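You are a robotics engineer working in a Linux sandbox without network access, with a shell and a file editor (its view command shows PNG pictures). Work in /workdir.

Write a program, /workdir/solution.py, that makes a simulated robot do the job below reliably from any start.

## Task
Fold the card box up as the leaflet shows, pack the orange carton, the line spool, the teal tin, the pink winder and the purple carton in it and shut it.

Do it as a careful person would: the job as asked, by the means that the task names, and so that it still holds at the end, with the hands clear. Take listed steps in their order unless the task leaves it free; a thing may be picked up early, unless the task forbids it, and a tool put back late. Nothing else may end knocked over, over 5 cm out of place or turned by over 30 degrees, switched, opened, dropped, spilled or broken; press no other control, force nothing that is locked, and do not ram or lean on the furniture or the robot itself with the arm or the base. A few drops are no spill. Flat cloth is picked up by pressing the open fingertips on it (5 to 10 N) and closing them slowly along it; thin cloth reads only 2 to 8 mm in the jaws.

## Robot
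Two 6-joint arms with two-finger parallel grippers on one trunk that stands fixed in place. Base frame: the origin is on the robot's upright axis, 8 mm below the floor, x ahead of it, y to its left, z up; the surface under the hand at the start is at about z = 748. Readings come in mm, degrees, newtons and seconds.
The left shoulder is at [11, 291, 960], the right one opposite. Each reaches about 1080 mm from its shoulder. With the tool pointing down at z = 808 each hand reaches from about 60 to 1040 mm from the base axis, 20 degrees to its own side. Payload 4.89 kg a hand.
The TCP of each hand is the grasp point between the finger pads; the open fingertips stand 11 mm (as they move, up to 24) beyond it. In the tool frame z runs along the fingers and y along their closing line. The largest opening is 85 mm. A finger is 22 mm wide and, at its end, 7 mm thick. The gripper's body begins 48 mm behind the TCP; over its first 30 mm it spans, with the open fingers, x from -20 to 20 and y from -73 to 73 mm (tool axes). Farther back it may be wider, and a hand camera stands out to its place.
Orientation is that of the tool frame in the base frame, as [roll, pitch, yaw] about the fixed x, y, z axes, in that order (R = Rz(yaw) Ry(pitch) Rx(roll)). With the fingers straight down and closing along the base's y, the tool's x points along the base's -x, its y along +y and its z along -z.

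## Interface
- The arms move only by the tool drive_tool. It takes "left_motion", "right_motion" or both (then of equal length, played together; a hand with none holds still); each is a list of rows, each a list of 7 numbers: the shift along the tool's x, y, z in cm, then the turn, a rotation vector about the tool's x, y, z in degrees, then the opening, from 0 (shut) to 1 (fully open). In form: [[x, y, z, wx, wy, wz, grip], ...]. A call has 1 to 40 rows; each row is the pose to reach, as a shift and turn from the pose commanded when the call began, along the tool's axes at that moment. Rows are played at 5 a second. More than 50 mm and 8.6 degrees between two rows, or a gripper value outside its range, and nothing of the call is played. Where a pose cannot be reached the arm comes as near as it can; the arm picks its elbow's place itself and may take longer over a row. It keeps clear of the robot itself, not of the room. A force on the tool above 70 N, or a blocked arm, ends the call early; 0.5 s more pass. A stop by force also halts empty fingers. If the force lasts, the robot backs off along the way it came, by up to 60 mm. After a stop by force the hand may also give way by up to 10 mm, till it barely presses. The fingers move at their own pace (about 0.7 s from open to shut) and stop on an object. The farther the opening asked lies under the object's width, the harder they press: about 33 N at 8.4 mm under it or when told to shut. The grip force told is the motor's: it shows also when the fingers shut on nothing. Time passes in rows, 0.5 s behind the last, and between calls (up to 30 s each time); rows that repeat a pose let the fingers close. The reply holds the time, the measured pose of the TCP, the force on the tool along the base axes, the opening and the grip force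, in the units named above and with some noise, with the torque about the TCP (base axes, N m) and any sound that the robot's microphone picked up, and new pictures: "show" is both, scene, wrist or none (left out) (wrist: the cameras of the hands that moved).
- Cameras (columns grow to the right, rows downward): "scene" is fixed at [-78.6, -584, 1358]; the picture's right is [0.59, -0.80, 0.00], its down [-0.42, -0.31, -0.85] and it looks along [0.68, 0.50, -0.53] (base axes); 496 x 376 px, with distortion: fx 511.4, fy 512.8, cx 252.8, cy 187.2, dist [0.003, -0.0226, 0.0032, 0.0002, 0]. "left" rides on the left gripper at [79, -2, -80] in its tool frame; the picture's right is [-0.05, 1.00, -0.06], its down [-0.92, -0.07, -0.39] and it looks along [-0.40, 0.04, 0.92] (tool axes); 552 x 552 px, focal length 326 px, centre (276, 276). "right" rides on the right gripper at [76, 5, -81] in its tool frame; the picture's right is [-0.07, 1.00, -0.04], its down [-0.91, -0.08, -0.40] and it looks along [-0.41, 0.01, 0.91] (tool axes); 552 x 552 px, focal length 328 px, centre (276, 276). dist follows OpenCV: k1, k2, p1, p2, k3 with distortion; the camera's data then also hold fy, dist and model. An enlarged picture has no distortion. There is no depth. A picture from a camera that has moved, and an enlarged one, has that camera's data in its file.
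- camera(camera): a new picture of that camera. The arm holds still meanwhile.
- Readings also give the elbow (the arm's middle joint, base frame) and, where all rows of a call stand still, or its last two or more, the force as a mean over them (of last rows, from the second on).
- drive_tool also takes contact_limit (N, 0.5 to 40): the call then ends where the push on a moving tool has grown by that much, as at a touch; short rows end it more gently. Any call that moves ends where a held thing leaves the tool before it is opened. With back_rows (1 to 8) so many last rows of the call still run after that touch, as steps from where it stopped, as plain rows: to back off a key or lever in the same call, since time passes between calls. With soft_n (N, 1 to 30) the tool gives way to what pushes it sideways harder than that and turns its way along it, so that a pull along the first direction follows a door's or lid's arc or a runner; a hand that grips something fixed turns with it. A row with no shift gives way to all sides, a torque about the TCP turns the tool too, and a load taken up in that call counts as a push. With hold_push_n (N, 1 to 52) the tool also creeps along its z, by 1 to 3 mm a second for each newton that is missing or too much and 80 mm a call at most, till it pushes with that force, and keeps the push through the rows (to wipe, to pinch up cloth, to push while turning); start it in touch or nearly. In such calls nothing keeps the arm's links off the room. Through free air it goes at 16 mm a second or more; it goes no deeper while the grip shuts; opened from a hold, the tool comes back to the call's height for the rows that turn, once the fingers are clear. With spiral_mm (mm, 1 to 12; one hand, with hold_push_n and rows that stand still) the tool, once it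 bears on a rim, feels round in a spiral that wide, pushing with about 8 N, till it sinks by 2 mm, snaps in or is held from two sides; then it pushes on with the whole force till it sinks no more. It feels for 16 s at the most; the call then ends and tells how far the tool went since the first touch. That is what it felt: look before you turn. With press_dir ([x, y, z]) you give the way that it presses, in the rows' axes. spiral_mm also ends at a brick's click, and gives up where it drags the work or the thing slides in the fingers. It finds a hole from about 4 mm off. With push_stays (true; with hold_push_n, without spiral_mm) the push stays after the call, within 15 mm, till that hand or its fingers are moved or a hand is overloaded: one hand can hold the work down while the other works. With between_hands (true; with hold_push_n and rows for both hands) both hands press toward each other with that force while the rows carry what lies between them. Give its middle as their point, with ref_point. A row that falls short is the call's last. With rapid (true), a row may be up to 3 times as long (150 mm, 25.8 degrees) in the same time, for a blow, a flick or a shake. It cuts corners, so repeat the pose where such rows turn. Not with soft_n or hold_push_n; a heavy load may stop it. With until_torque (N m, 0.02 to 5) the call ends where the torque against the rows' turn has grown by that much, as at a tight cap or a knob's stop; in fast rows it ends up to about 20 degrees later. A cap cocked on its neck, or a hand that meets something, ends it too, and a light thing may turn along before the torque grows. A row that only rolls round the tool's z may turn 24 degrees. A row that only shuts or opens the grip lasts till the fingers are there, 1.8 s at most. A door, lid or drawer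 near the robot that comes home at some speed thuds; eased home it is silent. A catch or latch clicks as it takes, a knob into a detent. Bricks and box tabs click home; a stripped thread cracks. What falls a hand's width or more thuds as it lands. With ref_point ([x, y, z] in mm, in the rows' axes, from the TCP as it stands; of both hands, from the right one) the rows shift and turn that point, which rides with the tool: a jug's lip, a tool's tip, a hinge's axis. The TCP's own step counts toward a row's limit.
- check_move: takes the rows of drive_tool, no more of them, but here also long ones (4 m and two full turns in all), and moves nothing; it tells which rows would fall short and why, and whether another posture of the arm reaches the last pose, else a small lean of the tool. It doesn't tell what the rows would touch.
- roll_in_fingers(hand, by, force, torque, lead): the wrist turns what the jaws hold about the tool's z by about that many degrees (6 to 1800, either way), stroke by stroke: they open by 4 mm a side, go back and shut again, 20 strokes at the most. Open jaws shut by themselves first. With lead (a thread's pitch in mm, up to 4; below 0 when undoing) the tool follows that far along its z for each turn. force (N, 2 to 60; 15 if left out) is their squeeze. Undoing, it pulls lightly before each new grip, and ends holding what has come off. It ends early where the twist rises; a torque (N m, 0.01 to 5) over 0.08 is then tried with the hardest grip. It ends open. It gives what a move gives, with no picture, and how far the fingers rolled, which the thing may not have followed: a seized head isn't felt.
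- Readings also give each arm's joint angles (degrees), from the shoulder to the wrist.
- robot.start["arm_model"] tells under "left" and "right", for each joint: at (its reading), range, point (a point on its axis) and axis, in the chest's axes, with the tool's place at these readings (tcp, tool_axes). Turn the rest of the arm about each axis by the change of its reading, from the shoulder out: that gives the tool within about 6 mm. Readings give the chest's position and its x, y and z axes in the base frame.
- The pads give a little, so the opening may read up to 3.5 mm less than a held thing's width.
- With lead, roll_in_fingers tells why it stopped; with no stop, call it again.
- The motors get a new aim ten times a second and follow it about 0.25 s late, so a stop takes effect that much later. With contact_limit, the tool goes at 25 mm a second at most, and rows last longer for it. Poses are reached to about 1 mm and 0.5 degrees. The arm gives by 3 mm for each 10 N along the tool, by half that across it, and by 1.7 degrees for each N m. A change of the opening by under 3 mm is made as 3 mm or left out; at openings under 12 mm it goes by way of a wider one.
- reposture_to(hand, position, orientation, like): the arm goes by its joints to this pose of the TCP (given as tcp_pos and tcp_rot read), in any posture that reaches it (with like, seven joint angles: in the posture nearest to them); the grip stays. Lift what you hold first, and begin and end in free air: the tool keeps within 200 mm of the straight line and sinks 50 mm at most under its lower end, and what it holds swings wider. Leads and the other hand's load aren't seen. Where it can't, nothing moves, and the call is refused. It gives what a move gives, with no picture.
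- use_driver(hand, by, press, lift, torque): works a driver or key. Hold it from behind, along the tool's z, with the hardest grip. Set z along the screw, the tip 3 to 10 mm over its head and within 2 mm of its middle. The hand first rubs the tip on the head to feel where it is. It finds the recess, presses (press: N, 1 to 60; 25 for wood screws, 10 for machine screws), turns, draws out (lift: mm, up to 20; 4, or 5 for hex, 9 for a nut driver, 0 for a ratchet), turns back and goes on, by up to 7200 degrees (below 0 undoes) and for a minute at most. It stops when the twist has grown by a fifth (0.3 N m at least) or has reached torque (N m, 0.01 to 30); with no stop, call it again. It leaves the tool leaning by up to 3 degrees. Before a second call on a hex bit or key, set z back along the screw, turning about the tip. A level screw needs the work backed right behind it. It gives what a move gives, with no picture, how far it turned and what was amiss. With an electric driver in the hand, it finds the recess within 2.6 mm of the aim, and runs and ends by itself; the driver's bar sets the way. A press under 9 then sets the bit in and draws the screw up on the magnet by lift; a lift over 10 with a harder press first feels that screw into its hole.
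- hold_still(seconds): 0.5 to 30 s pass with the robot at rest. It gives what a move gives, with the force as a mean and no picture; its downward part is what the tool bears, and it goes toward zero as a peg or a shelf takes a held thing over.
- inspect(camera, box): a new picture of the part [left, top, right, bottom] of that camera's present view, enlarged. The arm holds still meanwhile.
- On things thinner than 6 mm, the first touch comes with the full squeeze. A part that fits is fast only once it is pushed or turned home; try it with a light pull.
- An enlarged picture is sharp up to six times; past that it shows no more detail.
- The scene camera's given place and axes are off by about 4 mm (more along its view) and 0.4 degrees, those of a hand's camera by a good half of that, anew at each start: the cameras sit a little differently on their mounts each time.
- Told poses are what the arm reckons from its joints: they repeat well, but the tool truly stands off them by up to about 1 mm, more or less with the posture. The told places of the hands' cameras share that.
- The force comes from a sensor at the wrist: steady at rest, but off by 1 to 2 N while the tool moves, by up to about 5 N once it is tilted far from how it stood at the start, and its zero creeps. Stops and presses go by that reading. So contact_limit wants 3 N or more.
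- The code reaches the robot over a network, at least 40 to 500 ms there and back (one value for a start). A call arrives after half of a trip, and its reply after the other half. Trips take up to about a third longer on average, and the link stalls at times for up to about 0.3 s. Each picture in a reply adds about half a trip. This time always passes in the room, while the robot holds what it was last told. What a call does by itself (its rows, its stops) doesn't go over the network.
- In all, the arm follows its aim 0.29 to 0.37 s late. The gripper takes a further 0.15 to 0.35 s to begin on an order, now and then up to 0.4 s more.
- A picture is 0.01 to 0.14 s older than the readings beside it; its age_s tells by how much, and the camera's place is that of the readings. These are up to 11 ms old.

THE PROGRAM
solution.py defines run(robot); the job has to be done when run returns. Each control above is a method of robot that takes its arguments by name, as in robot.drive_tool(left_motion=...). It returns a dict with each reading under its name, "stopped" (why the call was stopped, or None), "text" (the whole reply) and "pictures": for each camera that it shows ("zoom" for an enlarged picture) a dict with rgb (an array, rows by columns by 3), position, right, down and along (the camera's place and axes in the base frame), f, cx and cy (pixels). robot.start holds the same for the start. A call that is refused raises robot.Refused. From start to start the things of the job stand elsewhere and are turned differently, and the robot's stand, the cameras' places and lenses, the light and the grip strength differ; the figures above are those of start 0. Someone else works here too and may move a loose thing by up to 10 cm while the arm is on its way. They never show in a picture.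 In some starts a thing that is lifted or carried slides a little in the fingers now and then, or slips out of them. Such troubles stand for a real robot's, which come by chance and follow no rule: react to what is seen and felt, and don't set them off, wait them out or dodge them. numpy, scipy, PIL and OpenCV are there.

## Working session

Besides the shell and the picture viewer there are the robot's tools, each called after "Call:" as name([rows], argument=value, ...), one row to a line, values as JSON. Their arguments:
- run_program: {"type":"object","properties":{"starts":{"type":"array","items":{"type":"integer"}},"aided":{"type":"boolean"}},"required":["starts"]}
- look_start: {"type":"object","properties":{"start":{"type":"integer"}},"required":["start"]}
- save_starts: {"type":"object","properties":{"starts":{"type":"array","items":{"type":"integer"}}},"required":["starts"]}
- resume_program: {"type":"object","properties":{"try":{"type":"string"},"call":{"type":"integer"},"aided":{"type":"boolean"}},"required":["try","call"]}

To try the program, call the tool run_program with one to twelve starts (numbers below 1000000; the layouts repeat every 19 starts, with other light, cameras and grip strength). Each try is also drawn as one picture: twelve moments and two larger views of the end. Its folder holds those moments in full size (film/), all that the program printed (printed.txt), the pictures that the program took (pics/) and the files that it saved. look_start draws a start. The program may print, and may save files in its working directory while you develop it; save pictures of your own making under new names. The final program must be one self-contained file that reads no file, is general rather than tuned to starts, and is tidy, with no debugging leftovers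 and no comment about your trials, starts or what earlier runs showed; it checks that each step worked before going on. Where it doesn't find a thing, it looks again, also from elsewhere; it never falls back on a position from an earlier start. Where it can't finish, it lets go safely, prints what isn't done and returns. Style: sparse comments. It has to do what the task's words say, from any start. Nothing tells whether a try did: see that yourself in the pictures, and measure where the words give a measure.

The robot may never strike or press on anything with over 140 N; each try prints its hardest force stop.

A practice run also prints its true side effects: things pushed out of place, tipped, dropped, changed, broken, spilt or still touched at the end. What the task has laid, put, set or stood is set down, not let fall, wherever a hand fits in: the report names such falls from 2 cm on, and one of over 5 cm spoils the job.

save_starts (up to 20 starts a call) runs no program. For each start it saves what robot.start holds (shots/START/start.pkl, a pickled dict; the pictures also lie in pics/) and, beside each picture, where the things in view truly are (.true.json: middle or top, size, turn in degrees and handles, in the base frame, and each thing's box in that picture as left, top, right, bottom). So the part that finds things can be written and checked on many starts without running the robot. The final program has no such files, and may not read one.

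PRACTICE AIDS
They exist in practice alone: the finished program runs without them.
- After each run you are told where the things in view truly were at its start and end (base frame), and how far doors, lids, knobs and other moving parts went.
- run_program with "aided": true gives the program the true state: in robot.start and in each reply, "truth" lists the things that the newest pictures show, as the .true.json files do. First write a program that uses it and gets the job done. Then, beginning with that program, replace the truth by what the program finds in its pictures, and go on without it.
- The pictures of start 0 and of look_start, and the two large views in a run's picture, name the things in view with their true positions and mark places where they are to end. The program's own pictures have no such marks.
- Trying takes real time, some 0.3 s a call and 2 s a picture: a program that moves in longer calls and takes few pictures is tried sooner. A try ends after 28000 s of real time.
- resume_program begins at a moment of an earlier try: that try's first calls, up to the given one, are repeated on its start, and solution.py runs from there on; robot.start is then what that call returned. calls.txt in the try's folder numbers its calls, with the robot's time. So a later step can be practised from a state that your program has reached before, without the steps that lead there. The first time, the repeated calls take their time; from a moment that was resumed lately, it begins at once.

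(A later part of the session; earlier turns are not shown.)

Call:
resume_program(try="030_start5", call=154, aided=true)

```text
start 5: the program ran to its end; ended at 483 s after 15 calls; force stops 0; side effects: none; picture: runs/031_start5/film.png
truly, at the start (base frame, mm): card box middle [687.0, -49.0, 732.0], turned -75.0 degrees; orange carton middle [507.0, -216.0, 741.0], turned -52.0 degrees; card box inside top [689.0, -49.0, 733.0], turned -75.0 degrees; line spool middle [610.0, -377.0, 740.0], turned 57.0 degrees; teal tin middle [593.0, -284.0, 740.0], turned 132.0 degrees; pink winder middle [693.0, 177.0, 739.0], turned -156.0 degrees; purple carton middle [900.0, 110.0, 740.0], turned -117.0 degrees; card box left front ear middle [582.0, 37.0, 732.0], turned to 0.0 degrees (shut 90.0, open 0.0); card box left side middle [658.0, 58.0, 732.0], turned to 0.0 degrees (shut 90.0, open 0.0); card box left back ear middle [733.0, 78.0, 732.0], turned to 0.0 degrees (shut 90.0, open 0.0); card box wall top middle [590.0, -75.0, 732.0], turned to -0.0 degrees (shut 90.0, open 0.0); card box front wall middle [612.0, -70.0, 732.0], turned to -0.0 degrees (shut 90.0, open 0.0); card box inner wall middle [569.0, -81.0, 732.0], turned to 0.0 degrees (shut 90.0, open 0.0); card box right front ear middle [640.0, -176.0, 732.0], turned to 0.0 degrees (shut 90.0, open 0.0); card box back wall middle [763.0, -28.0, 732.0], turned to -0.0 degrees (shut 90.0, open 0.0); card box left lid wing middle [809.0, 89.0, 732.0], turned to 0.0 degrees (shut 90.0, open 0.0)
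truly, at the end (base frame, mm): card box middle [663.0, 21.0, 732.0], turned -180.0 degrees; orange carton middle [507.0, -216.0, 741.0], turned -52.0 degrees; pink winder middle [693.0, 177.0, 739.0], turned -156.0 degrees; purple carton middle [900.0, 110.0, 740.0], turned -117.0 degrees; card box wall top middle [663.0, 77.0, 770.0], turned to 86.8 degrees (shut 90.0, open 0.0); card box front wall middle [663.0, 80.0, 751.0], turned to 89.2 degrees (shut 90.0, open 0.0); card box inner wall middle [663.0, 73.0, 751.0], turned to 92.1 degrees (shut 90.0, open 0.0); card box back wall middle [663.0, -39.0, 751.0], turned to 87.0 degrees (shut 90.0, open 0.0); card box lid middle [663.0, 14.0, 766.0], turned to 96.4 degrees (shut 90.0, open 0.0); card box right side middle [571.0, 20.0, 751.0], turned to 89.8 degrees (shut 90.0, open 0.0); card box left side middle [754.0, 22.0, 751.0], turned to 90.1 degrees (shut 90.0, open 0.0); card box leaflet middle [1063.0, -155.0, 863.0], turned -114.0 degrees
truly, parts that move: card box left front ear turns from 90 (shut) to 0 (open) degrees: 0 at the start, 0 to 0 on the way, 0 at the end; card box left side turns from 90 (shut) to 0 (open) degrees: 0 at the start, 0 to 90.1 on the way, 90.1 at the end; card box left back ear turns from 90 (shut) to 0 (open) degrees: 0 at the start, 0 to 93 on the way, 89.3 at the end; card box wall top turns from 90 (shut) to 0 (open) degrees: -0 at the start, -0 to 86.8 on the way, 86.8 at the end; card box front wall turns from 90 (shut) to 0 (open) degrees: -0 at the start, -0 to 89.6 on the way, 89.2 at the end; card box inner wall turns from 90 (shut) to 0 (open) degrees: 0 at the start, 0 to 92.1 on the way, 92.1 at the end; card box right front ear turns from 90 (shut) to 0 (open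) degrees: 0 at the start, 0 to 0 on the way, 0 at the end; card box back wall turns from 90 (shut) to 0 (open) degrees: -0 at the start, -0 to 90.9 on the way, 87 at the end
```

```bash
cd /workdir && ./lg | sed -E 's/ ([LR](FE|BE|S|LW)|FW|IW|WT)=[0-9]*//g';  ./zm "[lrs][eic]" 4 4 0.7
```

```text
/workdir/runs/031_start5
1 arc L tip[0.0,-59.7,85.9] F[1.1,-0.4,0.6] w0 R tip[-1.0,57.1,40.9] F[4.4,5.5,21.1] w0 box[-2,-1,2] -180 tilt0 BW=90 LID=58 LF=65
2 bent L tip[-0.1,-57.0,66.6] F[-0.4,-3.2,1.6] w0 R tip[-1.2,56.9,40.7] F[3.2,4.1,20.3] w0 box[-3,-1,2] -180 tilt0 BW=90 LID=65 LF=96
3 enter L tip[0.5,-58.8,49.4] F[1.7,-4.3,1.4] w0 R tip[-1.4,57.0,40.6] F[2.6,4.4,20.9] w0 box[-3,-1,2] -180 tilt0 BW=90 LID=74 LF=100
4 in L tip[0.3,-58.5,40.0] F[2.6,-5.4,12.3] w0 R tip[-1.6,57.4,40.6] F[1.4,4.4,20.1] w0 box[-3,-1,2] -180 tilt0 BW=89 LID=79 LF=102
6 pin L tip[0.2,-58.3,39.9] F[3.7,-5.4,13.7] w0 R tip[-0.3,-0.9,56.7] F[-0.1,0.7,3.8] w0 box[-3,0,2] -180 tilt0 BW=85 LID=83 LF=93
7 off L tip[-0.8,-91.7,57.8] F[1.0,-0.2,-0.1] w0 R tip[-0.2,-0.7,55.8] F[-0.3,1.0,3.2] w0 box[-3,0,2] -180 tilt0 BW=85 LID=84 LF=89
8 shut L tip[-0.8,-91.7,57.6] F[1.1,-0.4,0.0] w0 R tip[-0.3,-2.0,42.8] F[0.1,1.2,2.9] w0 box[-3,0,2] -180 tilt0 BW=87 LID=96 LF=82
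9 free L tip[-0.9,-91.7,57.5] F[0.9,-0.3,-0.2] w0 R tip[-0.1,-1.8,70.4] F[-0.4,1.4,-0.2] w0 box[-3,0,2] -180 tilt0 BW=87 LID=96 LF=82
11 home L tip[-0.9,-141.8,67.7] F[0.3,-0.4,0.2] w0 R tip[-0.1,-50.5,42.1] F[-0.3,0.9,0.8] w0 box[-3,0,2] -180 tilt0 BW=87 LID=96 LF=82
12 free L tip[-1.1,-141.7,67.8] F[0.4,-0.3,0.5] w0 R tip[-0.1,100.0,110.2] F[-0.6,1.0,0.0] w0 box[-3,0,2] -180 tilt0 BW=87 LID=96 LF=82
    end BW=87 LID=96 LF=83
    end BW=87 LID=96
169 483.0 s camera
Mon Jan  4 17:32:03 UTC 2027
```

View /workdir/v/a.png

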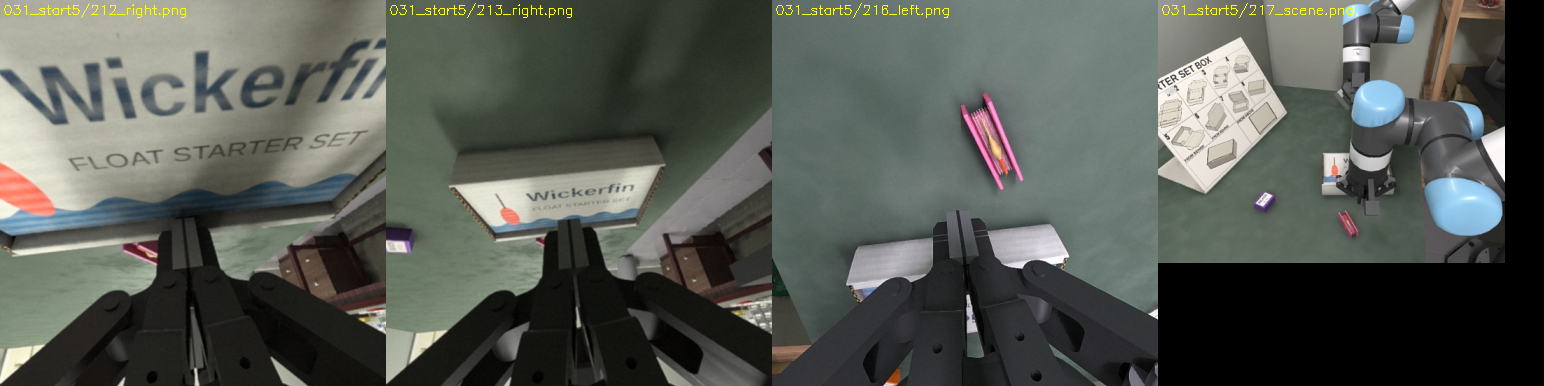

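```bash
cd /workdir && ls && cat base.py dev.py && cat mk lg zm
```

```text
__pycache__
base.py
close.py
dev.py
fold.py
lg
main.py
mk
mont.py
old_lid.py
old_roll.py
pics
runs
shots
solution.py
start0
v
zm
import numpy as np
import cv2
from scipy.spatial.transform import Rotation as Rot

HANDS = ("left", "right")
DOWN = np.diag([-1.0, 1.0, -1.0])
X, Y, Z = np.eye(3)


def vec(*a):
    return np.array(a, float)


def rot(axis, deg):
    axis = np.asarray(axis, float)
    return Rot.from_rotvec(axis / np.linalg.norm(axis) * np.radians(deg)).as_matrix()


def rz(deg):
    return rot(Z, deg)


def sin(deg):
    return np.sin(np.radians(deg))


def cos(deg):
    return np.cos(np.radians(deg))


def angle(R0, R1):
    return np.degrees(Rot.from_matrix(R0.T @ R1).magnitude())


def reach(width):
    """How far the fingertips stand beyond the TCP at this opening."""
    return np.sqrt(57.2 ** 2 - (max(width, 0.0) / 2 - 5.2) ** 2) - 33.0


def tip(p, R, width=0.0):
    """The pose that puts the point between the fingertips at p."""
    return np.asarray(p, float) - R[:, 2] * reach(width), R, width


def split(R, hand):
    """A tool's lean, as a rotation vector, and its camera's bearing within the wrist's range."""
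    axis = np.cross(-Z, R[:, 2])
    lean = axis / max(np.linalg.norm(axis), 1e-9) * np.degrees(np.arctan2(np.linalg.norm(axis), -R[2, 2]))
    x = Rot.from_rotvec(-lean, degrees=True).apply(R[:, 0])
    seam = -30 if hand == "left" else 30
    return vec(*lean[:2], (np.degrees(np.arctan2(x[1], x[0])) - seam) % 360 + seam)


def blend(a, b, t, hand):
    u, v, bearing = split(a[1], hand) * (1 - t) + split(b[1], hand) * t
    R = Rot.from_rotvec([u, v, 0], degrees=True).as_matrix() @ rz(bearing - 180) @ DOWN
    return a[0] + (b[0] - a[0]) * t, R, b[2]


class Frame:
    def __init__(self, origin, yaw):
        self.o, self.yaw, self.R = np.array(origin, float), yaw, rz(yaw)

    def point(self, p):
        return self.o + np.asarray(p, float) @ self.R.T

    def local(self, p):
        return (np.asarray(p, float) - self.o) @ self.R

    def tip(self, p, R, width=0.0):
        return tip(self.point(p), self.R @ R, width)


def tool(camera, lean=0.0, toward=0.0):
    """Fingers down with the camera at a bearing, the wrist then leant toward another."""
    return rot([-sin(toward), cos(toward), 0], lean) @ rz(camera - 180) @ DOWN


class Arms:
    def __init__(self, robot):
        self.robot = robot
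        self.last = robot.start
        self.cmd = {h: (*self.pose(h), self.width(h)) for h in HANDS}

    def pose(self, h):
        r = self.last
        return (np.array(r[h + "_tcp_pos"], float),
                Rot.from_euler("xyz", r[h + "_tcp_rot"], degrees=True).as_matrix())

    def width(self, h):
        return self.last[h + "_gripper_width"]

    def force(self, h):
        return np.array(self.last[h + "_contact_force"], float)

    def sync(self, h):
        self.cmd[h] = (*self.pose(h), self.cmd[h][2])

    def go(self, step=45.0, turn=8.0, wait=0, **kw):
        paths = {h: kw.pop(h) for h in HANDS if h in kw}
        paths = {h: p if isinstance(p, list) else [p] for h, p in paths.items()}
        count = max(map(len, paths.values()))
        paths = {h: [self.cmd[h]] + p + p[-1:] * (count - len(p)) for h, p in paths.items()}
        rows = {h: [] for h in paths}
        for k in range(count):
            n = max(max(np.linalg.norm(p[k + 1][0] - p[k][0]) / step, np.linalg.norm(split(p[k][1], h) - split(p[k + 1][1], h)) / turn)
                    for h, p in paths.items())
            n = max(1, int(np.ceil(n)))
            for h, p in paths.items():
                rows[h] += [blend(p[k], p[k + 1], (i + 1) / n, h) for i in range(n)]
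        rows = {h: r + r[-1:] * wait for h, r in rows.items()}
        while len(next(iter(rows.values()))):
            args = {}
            for h, r in rows.items():
                p0, R0, _ = self.cmd[h]
                args[h + "_motion"] = [[*map(float, R0.T @ (p - p0) / 10),
                                        *map(float, Rot.from_matrix(R0.T @ R).as_rotvec(degrees=True)),
                                        float(np.clip(w / 85.0, 0, 1))] for p, R, w in r[:40]]
            self.last = self.robot.drive_tool(**args, **kw)
            for h, r in rows.items():
                self.cmd[h] = r[:40][-1]
            if "out of reach" in self.last["text"]:
                raise RuntimeError("reach")
            if self.last["stopped"]:
                for h in HANDS:
                    self.sync(h)
                break
            rows = {h: r[40:] for h, r in rows.items()}
        return self.last

    def lift(self, h, by):
        p, R, w = self.cmd[h]
        for _ in range(3):
            if not self.go(**{h: (p + by * Z, R, w)})["stopped"]:
                break
        self.sync(h)

import pickle
TR = {}
NC = [0]
def upd(r):
    seen = {}
    for t in r.get("truth", []):
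        TR[t["name"]] = t; seen[t["name"]] = t
    return seen
def short(n):
    return "".join(w[0] for w in n.split()[2:]).upper() if n != "card box lid" else "LID"
def rep(A, B, tag, r=None):
    r = r or A.last
    s = "%d %s" % (NC[0], tag)
    for h in HANDS:
        p, R = A.pose(h)
        s += " %s tip%s F%s w%.0f" % (h[0].upper(), np.round(B.local(p + R[:, 2] * reach(A.width(h))), 1).tolist(), np.round(A.force(h) @ B.R, 1).tolist(), A.width(h))
    seen = upd(r)
    if seen and r.get('pictures'):
        b = TR["card box"]
        s += " box%s %d tilt%d " % (np.round(B.local(b["centre"])).astype(int).tolist(), b["yaw"], b["tilt"])
        s += " ".join("%s=%d" % (short(n), t["now"]) for n, t in sorted(seen.items()) if "now" in t and abs(t["now"])>=1)
    log(s.replace(", ", ","))
def true_frame(r):
    upd(r)
    b = TR["card box"]
    return Frame([b["centre"][0], b["centre"][1], b["foot_top_z"][0]], b["yaw"])

def log(*a):
    with open("log.txt", "a") as f: print(*a, file=f)

class Spy:
    def __init__(self, robot):
        self.r = robot; self.start = robot.start; self.Refused = robot.Refused; self.n = 0
    def __getattr__(self, name):
        f = getattr(self.r, name)
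        def call(**kw):
            r = f(**kw); self.n += 1; NC[0] = self.n
            ex = [l for l in r["text"].split("\n") if not l.startswith(("time", "left_", "right_", "chest", "left joints", "right joints", "taken")) and "of its own" not in l]
            if ex: log("   !%d" % self.n, " / ".join(ex).replace("; the commanded pose now lies on the row's line, as far along as the tool got", "").replace("the force on the tool changed by as much as was asked", "touch"))
            upd(r)
            return r
        return call
def look(robot, tag, cam="scene"):
    seen = upd(robot.camera(camera=cam))
    log("   ", tag, " ".join("%s=%.0f" % (short(n), t["now"]) for n, t in sorted(seen.items()) if "now" in t and abs(t["now"]) >= 1))
#!/bin/bash
cd /workdir; cat base.py dev.py ${@:-main.py} > solution.py; python3 -m py_compile solution.py
#!/bin/bash
d=$(ls -d /workdir/runs/* | tail -${1:-1} | head -1); echo $d; cat $d/log.txt; tail -15 $d/printed.txt; tail -1 $d/calls.txt; date
#!/bin/bash
# zm pattern count cols scale
d=$(ls -d /workdir/runs/* | tail -${5:-1} | head -1)
python3 /workdir/mont.py /workdir/v/a.png ${3:-3} ${4:-1} $(ls $d/pics/*$1*.png | tail -${2:-1})
```

```bash
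cd /workdir && cat fold.py && echo ------- && cat old_roll.py && echo ------- && cat old_lid.py
```

```text
def hand_of(s):
    return "right" if s > 0 else "left"

def out(s):
    return 0 if s > 0 else 180

def hold(A, B, h, xy, camera, lean, toward, w=30, force=40):
    R = tool(camera, lean, toward)
    lift = 11 * sin(lean)
    A.go(**{h: [B.tip([*xy, 70], R, w), B.tip([*xy, 10 + lift], R, w)]}, step=40)
    A.go(**{h: B.tip([*xy, 3 + lift - .48 * force], R, w)}, step=5); rep(A, B, "hold")

def unhold(A, B, s):
    h = hand_of(s)
    p, R, w = A.cmd[h]
    A.go(**{h: [(p + 18 * Z, R, w), (p + 85 * Z, R, w), B.tip([s * 150, 0, 80], tool(out(s)), 0)]}, step=40); rep(A,B,"unhold")

class Crease:
    """A panel lying on the table: hinge point, outward bearing and depth, in the box frame."""
    def __init__(self, B, point, bearing, depth):
        self.B, self.p, self.b, self.depth = B, vec(*point, 0), bearing, depth
        self.u = vec(cos(bearing), sin(bearing), 0)
    def at(self, r, z, lean=0):
        """Pose with the fingertip's leading edge r outside the hinge and z over the table."""
        R = tool(self.b, lean, self.b)
        return self.B.tip(self.p + r * self.u + z * Z + 11 * R[:, 0], R)
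    def rub(self, a, N=17, T=4):
        T *= min(1, a / 15)
        return self.at(self.depth * cos(a) - .4 * (N * cos(a) + T * sin(a)), self.depth * sin(a) + .33 * (T * cos(a) - N * sin(a)))
    def face(self, a, r, lean):
        return self.at(r * cos(a) + 1.5 * sin(a), 1.5 + r * sin(a) - 1.5 * cos(a), lean)
    def scoop(self, a, r, lean, s):
        return self.at(r * cos(a) - s * sin(lean), max(r * sin(a) - s * cos(lean), 22 * sin(lean)), lean)

def crack(A, B, h, C, amax=60, N=17, T=4):
    d = C.depth
    A.go(**{h: [C.at(d + 8, 60), C.at(d + 8, 6)]}, step=40)
    A.go(**{h: [C.at(d + 7, 0), C.at(d + 3, 0), C.rub(0, N, T)]}, step=3); rep(A, B, "push")
    p, R = A.pose(h)
    C.p = C.p + C.u * ((B.local(p) - C.p) @ C.u - 11 - d)
    A.go(**{h: [C.rub(a, N, T) for a in range(0, amax + 1, 5)]}, step=4); rep(A, B, "lifted")
    A.go(**{h: [C.at(d + 8, d * sin(amax) + 4)]}, step=12)

def side(A, B, s, dwell=10):
    h = hand_of(s)
    C = Crease(B, (91.5 * s, 0), out(s), 38)
    crack(A, B, h, C)
    A.go(**{h: [C.at(46, 20, 15), C.at(42, 7, 15)] + [C.face(a, 28, 15) for a in range(15, 168, 8)]}, step=8, show="scene"); rep(A, B, "over")
    A.last=A.robot.hold_still(seconds=dwell); rep(A,B,"dwelt",A.robot.camera(camera="scene"))
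    A.go(**{h: [C.face(a, 28, 15) for a in range(150, 60, -15)] + [C.at(25, 55)]}, step=15); look(A.robot,'side')

def ear(A, B, s, t, emax=155):
    h = hand_of(s); M = vec(s, t, 1)
    R = tool(out(s))
    def at(e, z=6, r=31):
        d, n = vec(-sin(e), cos(e), 0), vec(cos(e), sin(e), 0)
        half = max(11 * abs(n[0]) + 6.5 * abs(n[1]), 7 * abs(n[0]) + 12.5 * abs(n[1]))
        return B.tip(M * (vec(92.5, 56, z) + r * d + (half + 1.5) * n), R)
    A.go(**{h: [B.tip(M * [132, 85, 55], R), B.tip(M * [132, 85, 9], R)]}, step=40)
    A.go(**{h: [at(e) for e in np.linspace(0, emax, 12)]}, step=12, wait=4)
    A.go(**{h: [at(e) for e in np.linspace(emax, 70, 7)[1:]] + [at(70, 55)]}, step=25)

def upright(A, B, s):
    C = Crease(B, (91.5 * s, 0), out(s), 38)
    A.go(**{hand_of(s): [C.at(25, 55), C.at(22, 26)]}, step=40)
    A.go(**{hand_of(s): [C.at(0, 26)]}, step=5, show="scene"); rep(A, B, "upright")
    A.go(**{hand_of(s): [C.at(8, 26), C.at(16, 26), C.at(25, 60)]}, step=20); look(A.robot, "free")

def front(A, B, h="right"):
    C0 = Crease(B, (0, -98), -90, 42.5)
    crack(A, B, h, C0, 50, 16, 5); look(A.robot, "cracked")
    C = Crease(B, (0, C0.p[1] + 39), -90, 81.5); log(C.p)
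    A.go(**{h: [C.at(90, 20, 10), C.at(86, 4.5, 10)]}, step=12)
    A.go(**{h: [C.scoop(7 + 28 * t, 78 - 3 * t, 10 + 25 * t, 6 + 6 * t) for t in np.linspace(0, 1, 8)] +
            [C.face(a, 70, 35) for a in range(40, 101, 10)]}, step=7, show="wrist"); rep(A, B, "up")
    A.go(**{h: [C.at(-35 * sin(b) + 1.5 * cos(b), 40.5 + 35 * cos(b) + 1.5 * sin(b), 35 - b * .2) for b in range(30, 81, 10)]}, step=7, show="wrist"); rep(A, B, "over")
    A.go(**{h: [C.at(-10, 75, 25), C.at(55, 80, 25)]}, step=20, show="wrist"); rep(A, B, "free")
    return C.p[1]

def roll(A, B, y0, h="right"):
    def inner(y, z, lean, w=34):
        R = tool(0, lean, -90)
        return B.tip(vec(0, y0 + y, z) - w / 2 * vec(0, cos(lean), sin(lean)), R, w)
    A.go(**{h: [inner(-60, 85, 35), inner(-50, 58, 35)]}, step=30)
    A.go(**{h: [inner(-25, 63, 35), inner(0, 66, 35), inner(18, 62, 30)]}, step=7, show="wrist"); rep(A, B, "r0")
    for y, z, lean in ((26, 52, 20), (30, 42, 10), (31, 32, 0), (31, 22, 0), (31, 12, 0)):
        A.go(**{h: inner(y, z, lean)}, step=5, show="wrist"); rep(A, B, "r%d" % z)
    for w in (26, 18, 12, 6):
        A.go(**{h: inner(w / 2 + max(w / 2 - 2, 3.5), 12, 0, w)}, step=2, wait=3, show="wrist"); rep(A, B, "w%d" % w)
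    A.go(**{h: inner(12 + 3.5, 12, 0, 24)}, wait=3, show="wrist"); rep(A, B, "open")
    A.go(**{h: inner(12 + 3.5, 70, 0, 24)}, show="wrist"); rep(A, B, "out")

def release(A, h, by=45):
    p, R, w = A.cmd[h]
    A.go(**{h: (p + by * Z, R, min(85, w + 25))}, step=8)

def overfold(A, B, h, C, amax, dwell, N=17):
    d = C.depth; r = d - 9
    crack(A, B, h, C, 60, N, 5)
    A.go(**{h: [C.at(d + 8, 20, 15), C.at(d + 4, 7, 15)] + [C.face(a, r, np.interp(a, [120, 165], [15, 0])) for a in np.linspace(15, amax, 18)]}, step=8, show="wrist"); rep(A, B, "over")
    A.last = A.robot.hold_still(seconds=dwell)
    A.go(**{h: [C.face(a, r, 5) for a in np.linspace(amax, amax * .4, 6)[1:]] + [C.at(25, 55)]}, step=15, show="wrist"); rep(A, B, "set")

def swung(s, a, lean, w, y=15, z=13):
    Q = rot(X, -a)
    return vec(0, 59, 1.5) + Q @ vec(91.5 * s, y - 59, z - 1.5), rot(X, -lean) @ tool(90), w
-------
def run(robot):
    robot=Spy(robot)
    A = Arms(robot)
    B = Frame([691,-50,730.3],-75)
    y0=-55.5
    A.cmd["left"]=B.tip([0,20,3+11*sin(30)-.48*40],tool(90,30,90),50)
    C = Crease(B, (0, y0), -90, 81.5)
    def mat(a,b,s=11,off=1.5): return C.at(38.2*cos(a)+s*cos(a+b)+off*sin(a+b),1.5+38.2*sin(a)+s*sin(a+b)-off*cos(a+b),33)
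    A.go(right=[C.at(55,45,33)]+[mat(a,25) for a in range(40, 91, 10)]+[mat(90,b) for b in (40,57)],step=8,show="wrist"); rep(A,B,"corner")
    R=tool(-90,33,-90)
    A.go(right=B.tip([0,y0-1.5+3.2,40.5-11],R),step=3,show="wrist"); rep(A,B,"press")
    p,R,w=A.cmd["left"]
    keep=A.cmd["right"]
    A.go(left=[(p+45*Z,R,w+25)],step=8); rep(A,B,"lifted")
    A.go(right=keep)
    be=20
    L=tool(90,be,90)
    def E(y,z): return B.tip(vec(0,y0+y,z)+11*L[:,0],L)
    def arc(f,r,k=0): return E(6.3+r*sin(f)+1.5*cos(f)-k*cos(be), 39+max(f-82,0)*.1-r*cos(f)+1.5*sin(f)+k*sin(be))
    A.go(left=[E(60,80),E(24,80)],step=20,wait=2,show="wrist"); rep(A,B,"above")
    A.go(left=[arc(f,36.8,6+(f-70)/12) for f in range(130,69,-10)],step=6,show="wrist"); rep(A,B,"f70")
    A.go(left=[arc(f,31) for f in range(60,29,-10)],step=5,show="wrist"); rep(A,B,"f30")
    for y in (13,8,3,-2,-6,-10,-14):
        A.go(left=E(y,14.5),step=2,show="wrist"); rep(A,B,"y%d"%y)
        if A.last["stopped"]: return
    A.go(left=E(-10,7),step=2,show="wrist"); rep(A,B,"down")
    A.go(left=[E(18,12),E(40,50)],step=5,show="wrist"); rep(A,B,"off")
    A.lift("right",40)
    rep(A,B,"end",robot.camera(camera="left"))
-------
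def run(robot):
    robot=Spy(robot)
    A = Arms(robot)
    B = Frame([695,-48,730.3],-74.3)
    W=Frame([0,0,730.3],0)
    A.go(left=W.tip([560,280,170],tool(150),0))
    R=tool(180)
    A.go(right=[B.tip([0,-56,70],R,30),B.tip([0,-56,12],R,30)],step=25)
    g=[0,-56,12]
    A.go(right=B.tip(g,R,0),wait=4); rep(A,B,"pinch")
    B2=Frame([770,-40,730.3],90)
    c0,c1=B.point([0,85,0]),B2.point([0,85,0])
    path=[]
    for t in np.linspace(0,1,22):
        yaw=B.yaw+(B2.yaw-B.yaw)*t
        path.append(Frame(c0+(c1-c0)*t-rz(yaw)@vec(0,85,0)+35*Z,yaw).tip(g,R,0))
    A.go(right=path,step=20)
    B=B2
    A.go(right=B.tip(g,R,0),step=8)
    A.go(right=B.tip(g,R,30),wait=3)
    A.go(right=B.tip([0,-56,80],R,30),show="wrist"); rep(A,B,"turned")
    A.go(right=[B.tip([-91.5,-20,90],tool(90),30)],left=B.tip([120,150,90],tool(0),30))
    hold(A,B,"left",(35,152),0,20,0,force=42)
    A.go(right=[B.tip([-91.5,-10,60],swung(-1,0,-30,30)[1],30),B.tip(*swung(-1,0,-30,30))],step=15)
    A.go(right=B.tip(*swung(-1,0,-30,0)),wait=4); rep(A,B,"pinch")
    for lo,hi in ((0,30),(30,60),(60,91),(91,50)):
        A.go(right=[B.tip(*swung(-1,a,min(a-30,45),0)) for a in np.linspace(lo,hi,7)[1:]],show="wrist"); rep(A,B,"a%d"%hi)
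    A.go(right=B.tip(*swung(-1,50,20,30)),wait=3)
    p,R,w=A.cmd["right"]
    A.go(right=(p+45*vec(*(B.R@vec(0,sin(50),cos(50)))),R,w),step=20,show="wrist"); rep(A,B,"free")
    A.go(right=[B.tip([-120,180,100],tool(90)),B.tip([-45,250,80],tool(90))])
    overfold(A,B,"right",Crease(B,(-35,205.3),90,28.7),100,1)
    A.go(right=[B.tip([-130,220,70],tool(150))])
    overfold(A,B,"right",Crease(B,(-87,158),180,30),168,3)
    A.go(right=[B.tip([-130,158,80],tool(180,20,180))])
    hold(A,B,"right",(-35,152),180,20,180,force=42)
    release(A,"left",70)
    A.go(left=[B.tip([130,158,70],tool(0,10,0))])
    overfold(A,B,"left",Crease(B,(87,158),0,30),168,3)
    look(robot,"end")
```

```bash
cd /workdir && cat close.py && echo ------- && cat main.py && echo ------- && sed -n '/^def run/,$p' runs/030_start5/solution.py; ls runs
```

```text
def close(A, B, a="right", b="left"):
    def lidpt(bw, lid, l, off=1.5):
        t = bw + lid
        return vec(0, 59 + 38 * cos(bw) + l * cos(t) + off * sin(t), 1.5 + 38 * sin(bw) + l * sin(t) - off * cos(t))
    Rb = tool(-90, 33, -90)
    Ra = tool(90, 30, 90)
    def push(bw, lid, l, s=0): return B.tip(lidpt(bw, lid, l) + 11 * Ra[:, 0] + s * Ra[:, 2], Ra)
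    A.go(**{b: [B.tip([0, -66, 90], Rb), B.tip([0, -61, 48], Rb)], a: [B.tip([0, 230, 130], Ra), B.tip([0, 225, 50], Ra)]})
    A.go(**{b: B.tip([0, -58.5, 32], Rb)}, step=4); rep(A, B, "held")
    A.go(**{a: [push(w, 0, 108, 14) for w in range(25, 56, 10)] + [push(w, 0, 94) for w in range(60, 91, 10)]}, step=15, show="wrist"); rep(A, B, "up")
    for lo, hi in ((0, 30), (30, 55)):
        A.go(**{a: [push(90, v, 94 - v / 2) for v in np.linspace(lo, hi, 5)[1:]]}, step=10, show="wrist"); rep(A, B, "lid%d" % hi)
    A.go(**{a: [push(90, v, 70) for v in (40, 20, 0, -20)]}, step=20, show="wrist"); rep(A, B, "back")
    A.go(**{a: [push(50, 20, 12) ]}, step=20)
    A.go(**{a: [push(w, 25, 12) for w in range(55, 91, 7)] + [push(90, 42, 11), push(90, 58, 11)]}, step=6)
    A.go(**{a: B.tip([0, 60.5 - 3.2, 40.5 - 10], Ra)}, step=3, show="wrist"); rep(A, B, "corner")
    Rv = tool(-90, 10, -90)
    def rail(y, z): return B.tip(vec(0, y, z) + 11 * Rv[:, 0], Rv)
    def arc(e, r=121): return rail(59 - r * cos(e), 39.5 + r * sin(e))
    A.go(**{b: [B.tip([0, -66, 50], Rb), rail(-80, 70), rail(-65, 125), arc(45)]}, step=20, show="wrist"); rep(A, B, "above")
    A.go(**{b: [arc(e) for e in (40, 35, 30, 25, 20, 15)]}, step=8, show="wrist"); rep(A, B, "arc")
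    A.go(**{b: rail(-46, 66)}, step=3, show="wrist"); rep(A, B, "bent")
    A.go(**{b: rail(-45, 54)}, step=3, show="wrist"); rep(A, B, "enter")
    A.go(**{b: rail(-46, 37)}, step=3, show="wrist"); rep(A, B, "in")
    A.go(**{a: [B.tip([0, 60, 52], Ra), B.tip([0, 30, 70], Ra), B.tip([0, 0, 68], Ra)]}, step=15)
    A.go(**{a: B.tip([0, 0, 54], Ra)}, step=3, show="wrist"); rep(A, B, "pin")
    A.go(**{b: [rail(-50, 45), rail(-60, 46), rail(-80, 60)]}, step=4, show="wrist"); rep(A, B, "off")
    A.go(**{a: B.tip([0, -2, 42], Ra)}, step=2, show="wrist"); rep(A, B, "shut")
    A.go(**{a: [B.tip([0, -2, 70], Ra)]}, step=15, show="wrist"); rep(A, B, "free")
    A.go(**{a: [B.tip([0, -48, 70], Ra)], b: rail(-130, 70)}, step=25)
    A.go(**{a: B.tip([0, -50, 42], Ra)}, step=3, show="wrist"); rep(A, B, "home")
    A.go(**{a: [B.tip([0, -48, 70], Ra), B.tip([0, 100, 110], Ra)]}, step=25, show="wrist"); rep(A, B, "free")
    A.robot.hold_still(seconds=20); look(A.robot, "end", b); look(A.robot, "end")
-------
def run(robot):
    robot=Spy(robot)
    A = Arms(robot)
    B=Frame([660,21,730.3],180); a="right"; b="left"
    Ra = tool(90, 30, 90)
    A.cmd[a]=B.tip([0, 60.5 - 3.2, 40.5 - 10], Ra)
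    Rv = tool(-90, 10, -90)
    def rail(y, z): return B.tip(vec(0, y-1, z) + 11 * Rv[:, 0], Rv)
    def flap(lid, f, r=16):
        t = 90 + lid + f
        return rail(59 - 108.3 * sin(lid) + r * cos(t) + 1.5 * sin(t), 39.5 + 108.3 * cos(lid) + r * sin(t) - 1.5 * cos(t))
    A.go(**{b: [flap(52, 30), flap(56, 45), flap(59, 65)]}, step=8, show="wrist"); rep(A, B, "arc")
    A.go(**{b: [flap(62, 85), flap(66, 103)]}, step=3, show="wrist"); rep(A, B, "bent")
    A.go(**{b: flap(75, 108)}, step=3, show="wrist"); rep(A, B, "enter")
    A.go(**{b: rail(-46, 36)}, step=3, show="wrist"); rep(A, B, "in")
    if TR["card box lid"]["now"]<76: return
    A.go(**{a: [B.tip([0, 60, 52], Ra), B.tip([0, 30, 70], Ra), B.tip([0, 0, 68], Ra)]}, step=15)
    A.go(**{a: B.tip([0, 0, 54], Ra)}, step=3, show="wrist"); rep(A, B, "pin")
    A.go(**{b: [rail(-50, 45), rail(-60, 46), rail(-80, 60)]}, step=4, show="wrist"); rep(A, B, "off")
    A.go(**{a: B.tip([0, -2, 42], Ra)}, step=2, show="wrist"); rep(A, B, "shut")
    A.go(**{a: [B.tip([0, -2, 70], Ra)]}, step=15, show="wrist"); rep(A, B, "free")
    if TR["card box lid"]["now"]<80: return
    A.go(**{a: [B.tip([0, -48, 70], Ra)], b: rail(-130, 70)}, step=25)
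    A.go(**{a: B.tip([0, -50, 42], Ra)}, step=3, show="wrist"); rep(A, B, "home")
    A.go(**{a: [B.tip([0, -48, 70], Ra), B.tip([0, 100, 110], Ra)]}, step=25, show="wrist"); rep(A, B, "free")
    A.robot.hold_still(seconds=20); look(A.robot, "end", b); look(A.robot, "end")
-------
def run(robot):
    robot=Spy(robot)
    A = Arms(robot)
    B0=Frame([770,-40,730.3],90)
    B = Frame([775,-34,730.3],91.4)
    W=Frame([0,0,730.3],0)
    A.cmd["right"]=B0.tip([-35,152,3+11*sin(20)-.48*42],tool(180,20,180),30)
    C=Crease(B,(40,205.3),90,28.7)
    A.go(left=[C.at(40,70,15),C.face(25,22,15)])
    A.go(left=[C.face(a,22,15) for a in range(30,131,10)],step=6,wait=3,show="wrist"); rep(A,B,"flap")
    A.go(left=[C.face(a,22,15) for a in range(120,40,-20)]+[C.at(30,70,15)],step=15,show="wrist"); rep(A,B,"flap")
    p,R,w=swung(1,34,20,30)
    A.go(left=[B.tip([130,130,100],tool(60),30),B.tip(p+50*vec(0,sin(34),cos(34)),R,w),B.tip(p,R,w)],step=20)
    A.go(left=B.tip(p,R,0),wait=4)
    release(A,"right",70)
    A.go(right=W.tip([620,-300,170],tool(-90),0))
    A.go(left=[B.tip(*swung(1,a,a-14,0)) for a in np.linspace(34,0,6)])
    g=swung(1,0,-14,0)
    B2=Frame([660,20,730.3],180)
    A.go(left=[Frame(B.o+(B2.o-B.o)*t+35*Z,B.yaw+(B2.yaw-B.yaw)*t).tip(*g) for t in np.linspace(0,1,13)],step=20)
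    B=B2
    A.go(left=B.tip(*g),step=8)
    A.go(left=B.tip(g[0],g[1],30),wait=3)
    A.go(left=B.tip(g[0]+70*Z,g[1],30))
    close(A,Frame([660,21,730.3],180))
002_start0
003_start0
004_start0
005_start5
006_start5
007_start5
008_start5
009_start5
010_start5
011_start5
012_start5
013_start5
014_start5
015_start5
016_start5
017_start5
018_start5
019_start5
020_start5
021_start5
022_start5
023_start5
024_start5
025_start5
026_start5
027_start5
028_start5
029_start5
030_start5
031_start5
```

```bash
cd /workdir && ls shots/0 shots/0/pics && cat mont.py && python3 mont.py v/a.png 4 0.9 $(for i in 0 1 2 3 4 5 6 7 8 9 10 11; do ls shots/$i/pics/*scene.png; done) && python3 mont.py v/b.png 4 0.9 $(for i in 12 13 14 15 16 17 18 19; do ls shots/$i/pics/*scene.png; done); cat shots/0/pics/*scene.true.json | head -150
```

```text
shots/0:
pics
start.pkl

shots/0/pics:
000_left.json
000_left.png
000_left.true.json
000_right.json
000_right.png
000_right.true.json
000_scene.json
000_scene.png
000_scene.true.json
import sys, cv2, numpy as np
def mont(files, out, cols=4, scale=1.0):
    ims=[cv2.imread(f) if isinstance(f,str) else f for f in files]
    ims=[cv2.resize(i,None,fx=scale,fy=scale,interpolation=cv2.INTER_AREA if scale<1 else cv2.INTER_CUBIC) for i in ims]
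    h=max(i.shape[0] for i in ims); w=max(i.shape[1] for i in ims)
    rows=(len(ims)+cols-1)//cols
    M=np.zeros((rows*h,cols*w,3),np.uint8)
    for k,i in enumerate(ims):
        M[k//cols*h:k//cols*h+i.shape[0],k%cols*w:k%cols*w+i.shape[1]]=i
        if isinstance(files[k],str): cv2.putText(M,'/'.join(files[k].split('/')[-3::2])[-30:],(k%cols*w+3,k//cols*h+14),0,0.45,(0,255,255),1)
    cv2.imwrite(out,M)
if __name__=='__main__':
    mont(sys.argv[4:],sys.argv[1],int(sys.argv[2]),float(sys.argv[3]))
{"time_s": 0.0, "things": [{"name": "card box", "centre": [528.0, -104.0, 749.0], "size": [183.0, 118.0, 3.0], "yaw": -115.0, "tilt": 0, "foot_top_z": [748.0, 751.0], "box": [198, 215, 298, 288]}, {"name": "orange carton", "centre": [741.0, 33.0, 758.0], "size": [97.0, 27.0, 21.0], "yaw": -52.0, "tilt": 0, "foot_top_z": [748.0, 769.0], "box": [234, 170, 276, 184]}, {"name": "card box inside", "top": [529.0, -104.0, 751.0], "size": [156.0, 81.0], "yaw": -115.0}, {"name": "line spool", "centre": [491.0, -358.0, 756.0], "size": [51.0, 51.0, 17.0], "yaw": 98.0, "tilt": 0, "foot_top_z": [748.0, 765.0], "box": [341, 300, 374, 332]}, {"name": "teal tin", "centre": [441.0, -260.0, 758.0], "size": [43.0, 43.0, 22.0], "yaw": -56.0, "tilt": 0, "foot_top_z": [748.0, 769.0], "box": [276, 292, 302, 321]}, {"name": "pink winder", "centre": [697.0, -350.0, 757.0], "size": [20.0, 69.0, 19.0], "yaw": 174.0, "tilt": 0, "foot_top_z": [748.0, 766.0], "box": [385, 234, 424, 262]}, {"name": "purple carton", "centre": [472.0, 95.0, 757.0], "size": [47.0, 35.0, 19.0], "yaw": 112.0, "tilt": 0, "foot_top_z": [748.0, 767.0], "box": [135, 212, 165, 233]}, {"name": "card box right back ear", "centre": [552.0, -236.0, 749.0], "handles": [[568.0, -239.0, 749.0]], "moves": "turns", "axis": [-0.41, -0.91,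 0.0], "pivot": [532.0, -228.0, 749.0], "now": 0.0, "shut_open": [90.0, 0.0], "box": [297, 259, 325, 278]}, {"name": "card box right lid wing", "centre": [626.0, -259.0, 749.0], "handles": [[630.0, -270.0, 749.0]], "moves": "turns", "axis": [-0.91, 0.41, 0.0], "pivot": [629.0, -246.0, 749.0], "now": 0.0, "shut_open": [90.0, 0.0], "box": [317, 242, 362, 261]}, {"name": "card box left front ear", "centre": [501.0, 30.0, 749.0], "handles": [[482.0, 30.0, 749.0]], "moves": "turns", "axis": [0.41, 0.91, 0.0], "pivot": [523.0, 21.0, 749.0], "now": 0.0, "shut_open": [90.0, 0.0], "box": [172, 222, 198, 238]}, {"name": "card box right side", "centre": [482.0, -204.0, 749.0], "moves": "turns", "axis": [-0.91, 0.41, 0.0], "pivot": [490.0, -187.0, 749.0], "now": 0.0, "shut_open": [90.0, 0.0], "box": [241, 265, 308, 301]}, {"name": "card box left side", "centre": [574.0, -3.0, 749.0], "moves": "turns", "axis": [0.91, -0.41, 0.0], "pivot": [566.0, -20.0, 749.0], "now": 0.0, "shut_open": [90.0, 0.0], "box": [192, 207, 248, 231]}, {"name": "card box left back ear", "centre": [644.0, -35.0, 749.0], "handles": [[655.0, -49.0, 749.0]], "moves": "turns", "axis": [-0.41, -0.91, 0.0], "pivot": [624.0, -26.0, 749.0], "now": 0.0, "shut_open": [90.0, 0.0], "box": [240, 204, 267, 215]}, {"name": "card box right front ear", "centre": [410.0, -171.0, 749.0], "handles": [[396.0, -160.0, 749.0]], "moves": "turns", "axis": [0.41, 0.91, 0.0], "pivot": [431.0, -182.0, 749.0], "now": 0.0, "shut_open": [90.0, 0.0], "box": [217, 288, 251, 307]}, {"name": "card box front wall", "centre": [456.0, -71.0, 749.0], "moves": "turns", "axis": [0.41, 0.91, 0.0], "pivot": [474.0, -79.0, 749.0], "now": -0.0, "shut_open": [90.0, 0.0], "box": [179, 232, 240, 296]}, {"name": "card box wall top", "centre": [436.0, -62.0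, 749.0], "moves": "turns", "axis": [0.41, 0.91, 0.0], "pivot": [439.0, -63.0, 749.0], "now": -0.0, "shut_open": [90.0, 0.0], "box": [177, 238, 218, 296]}]}
```

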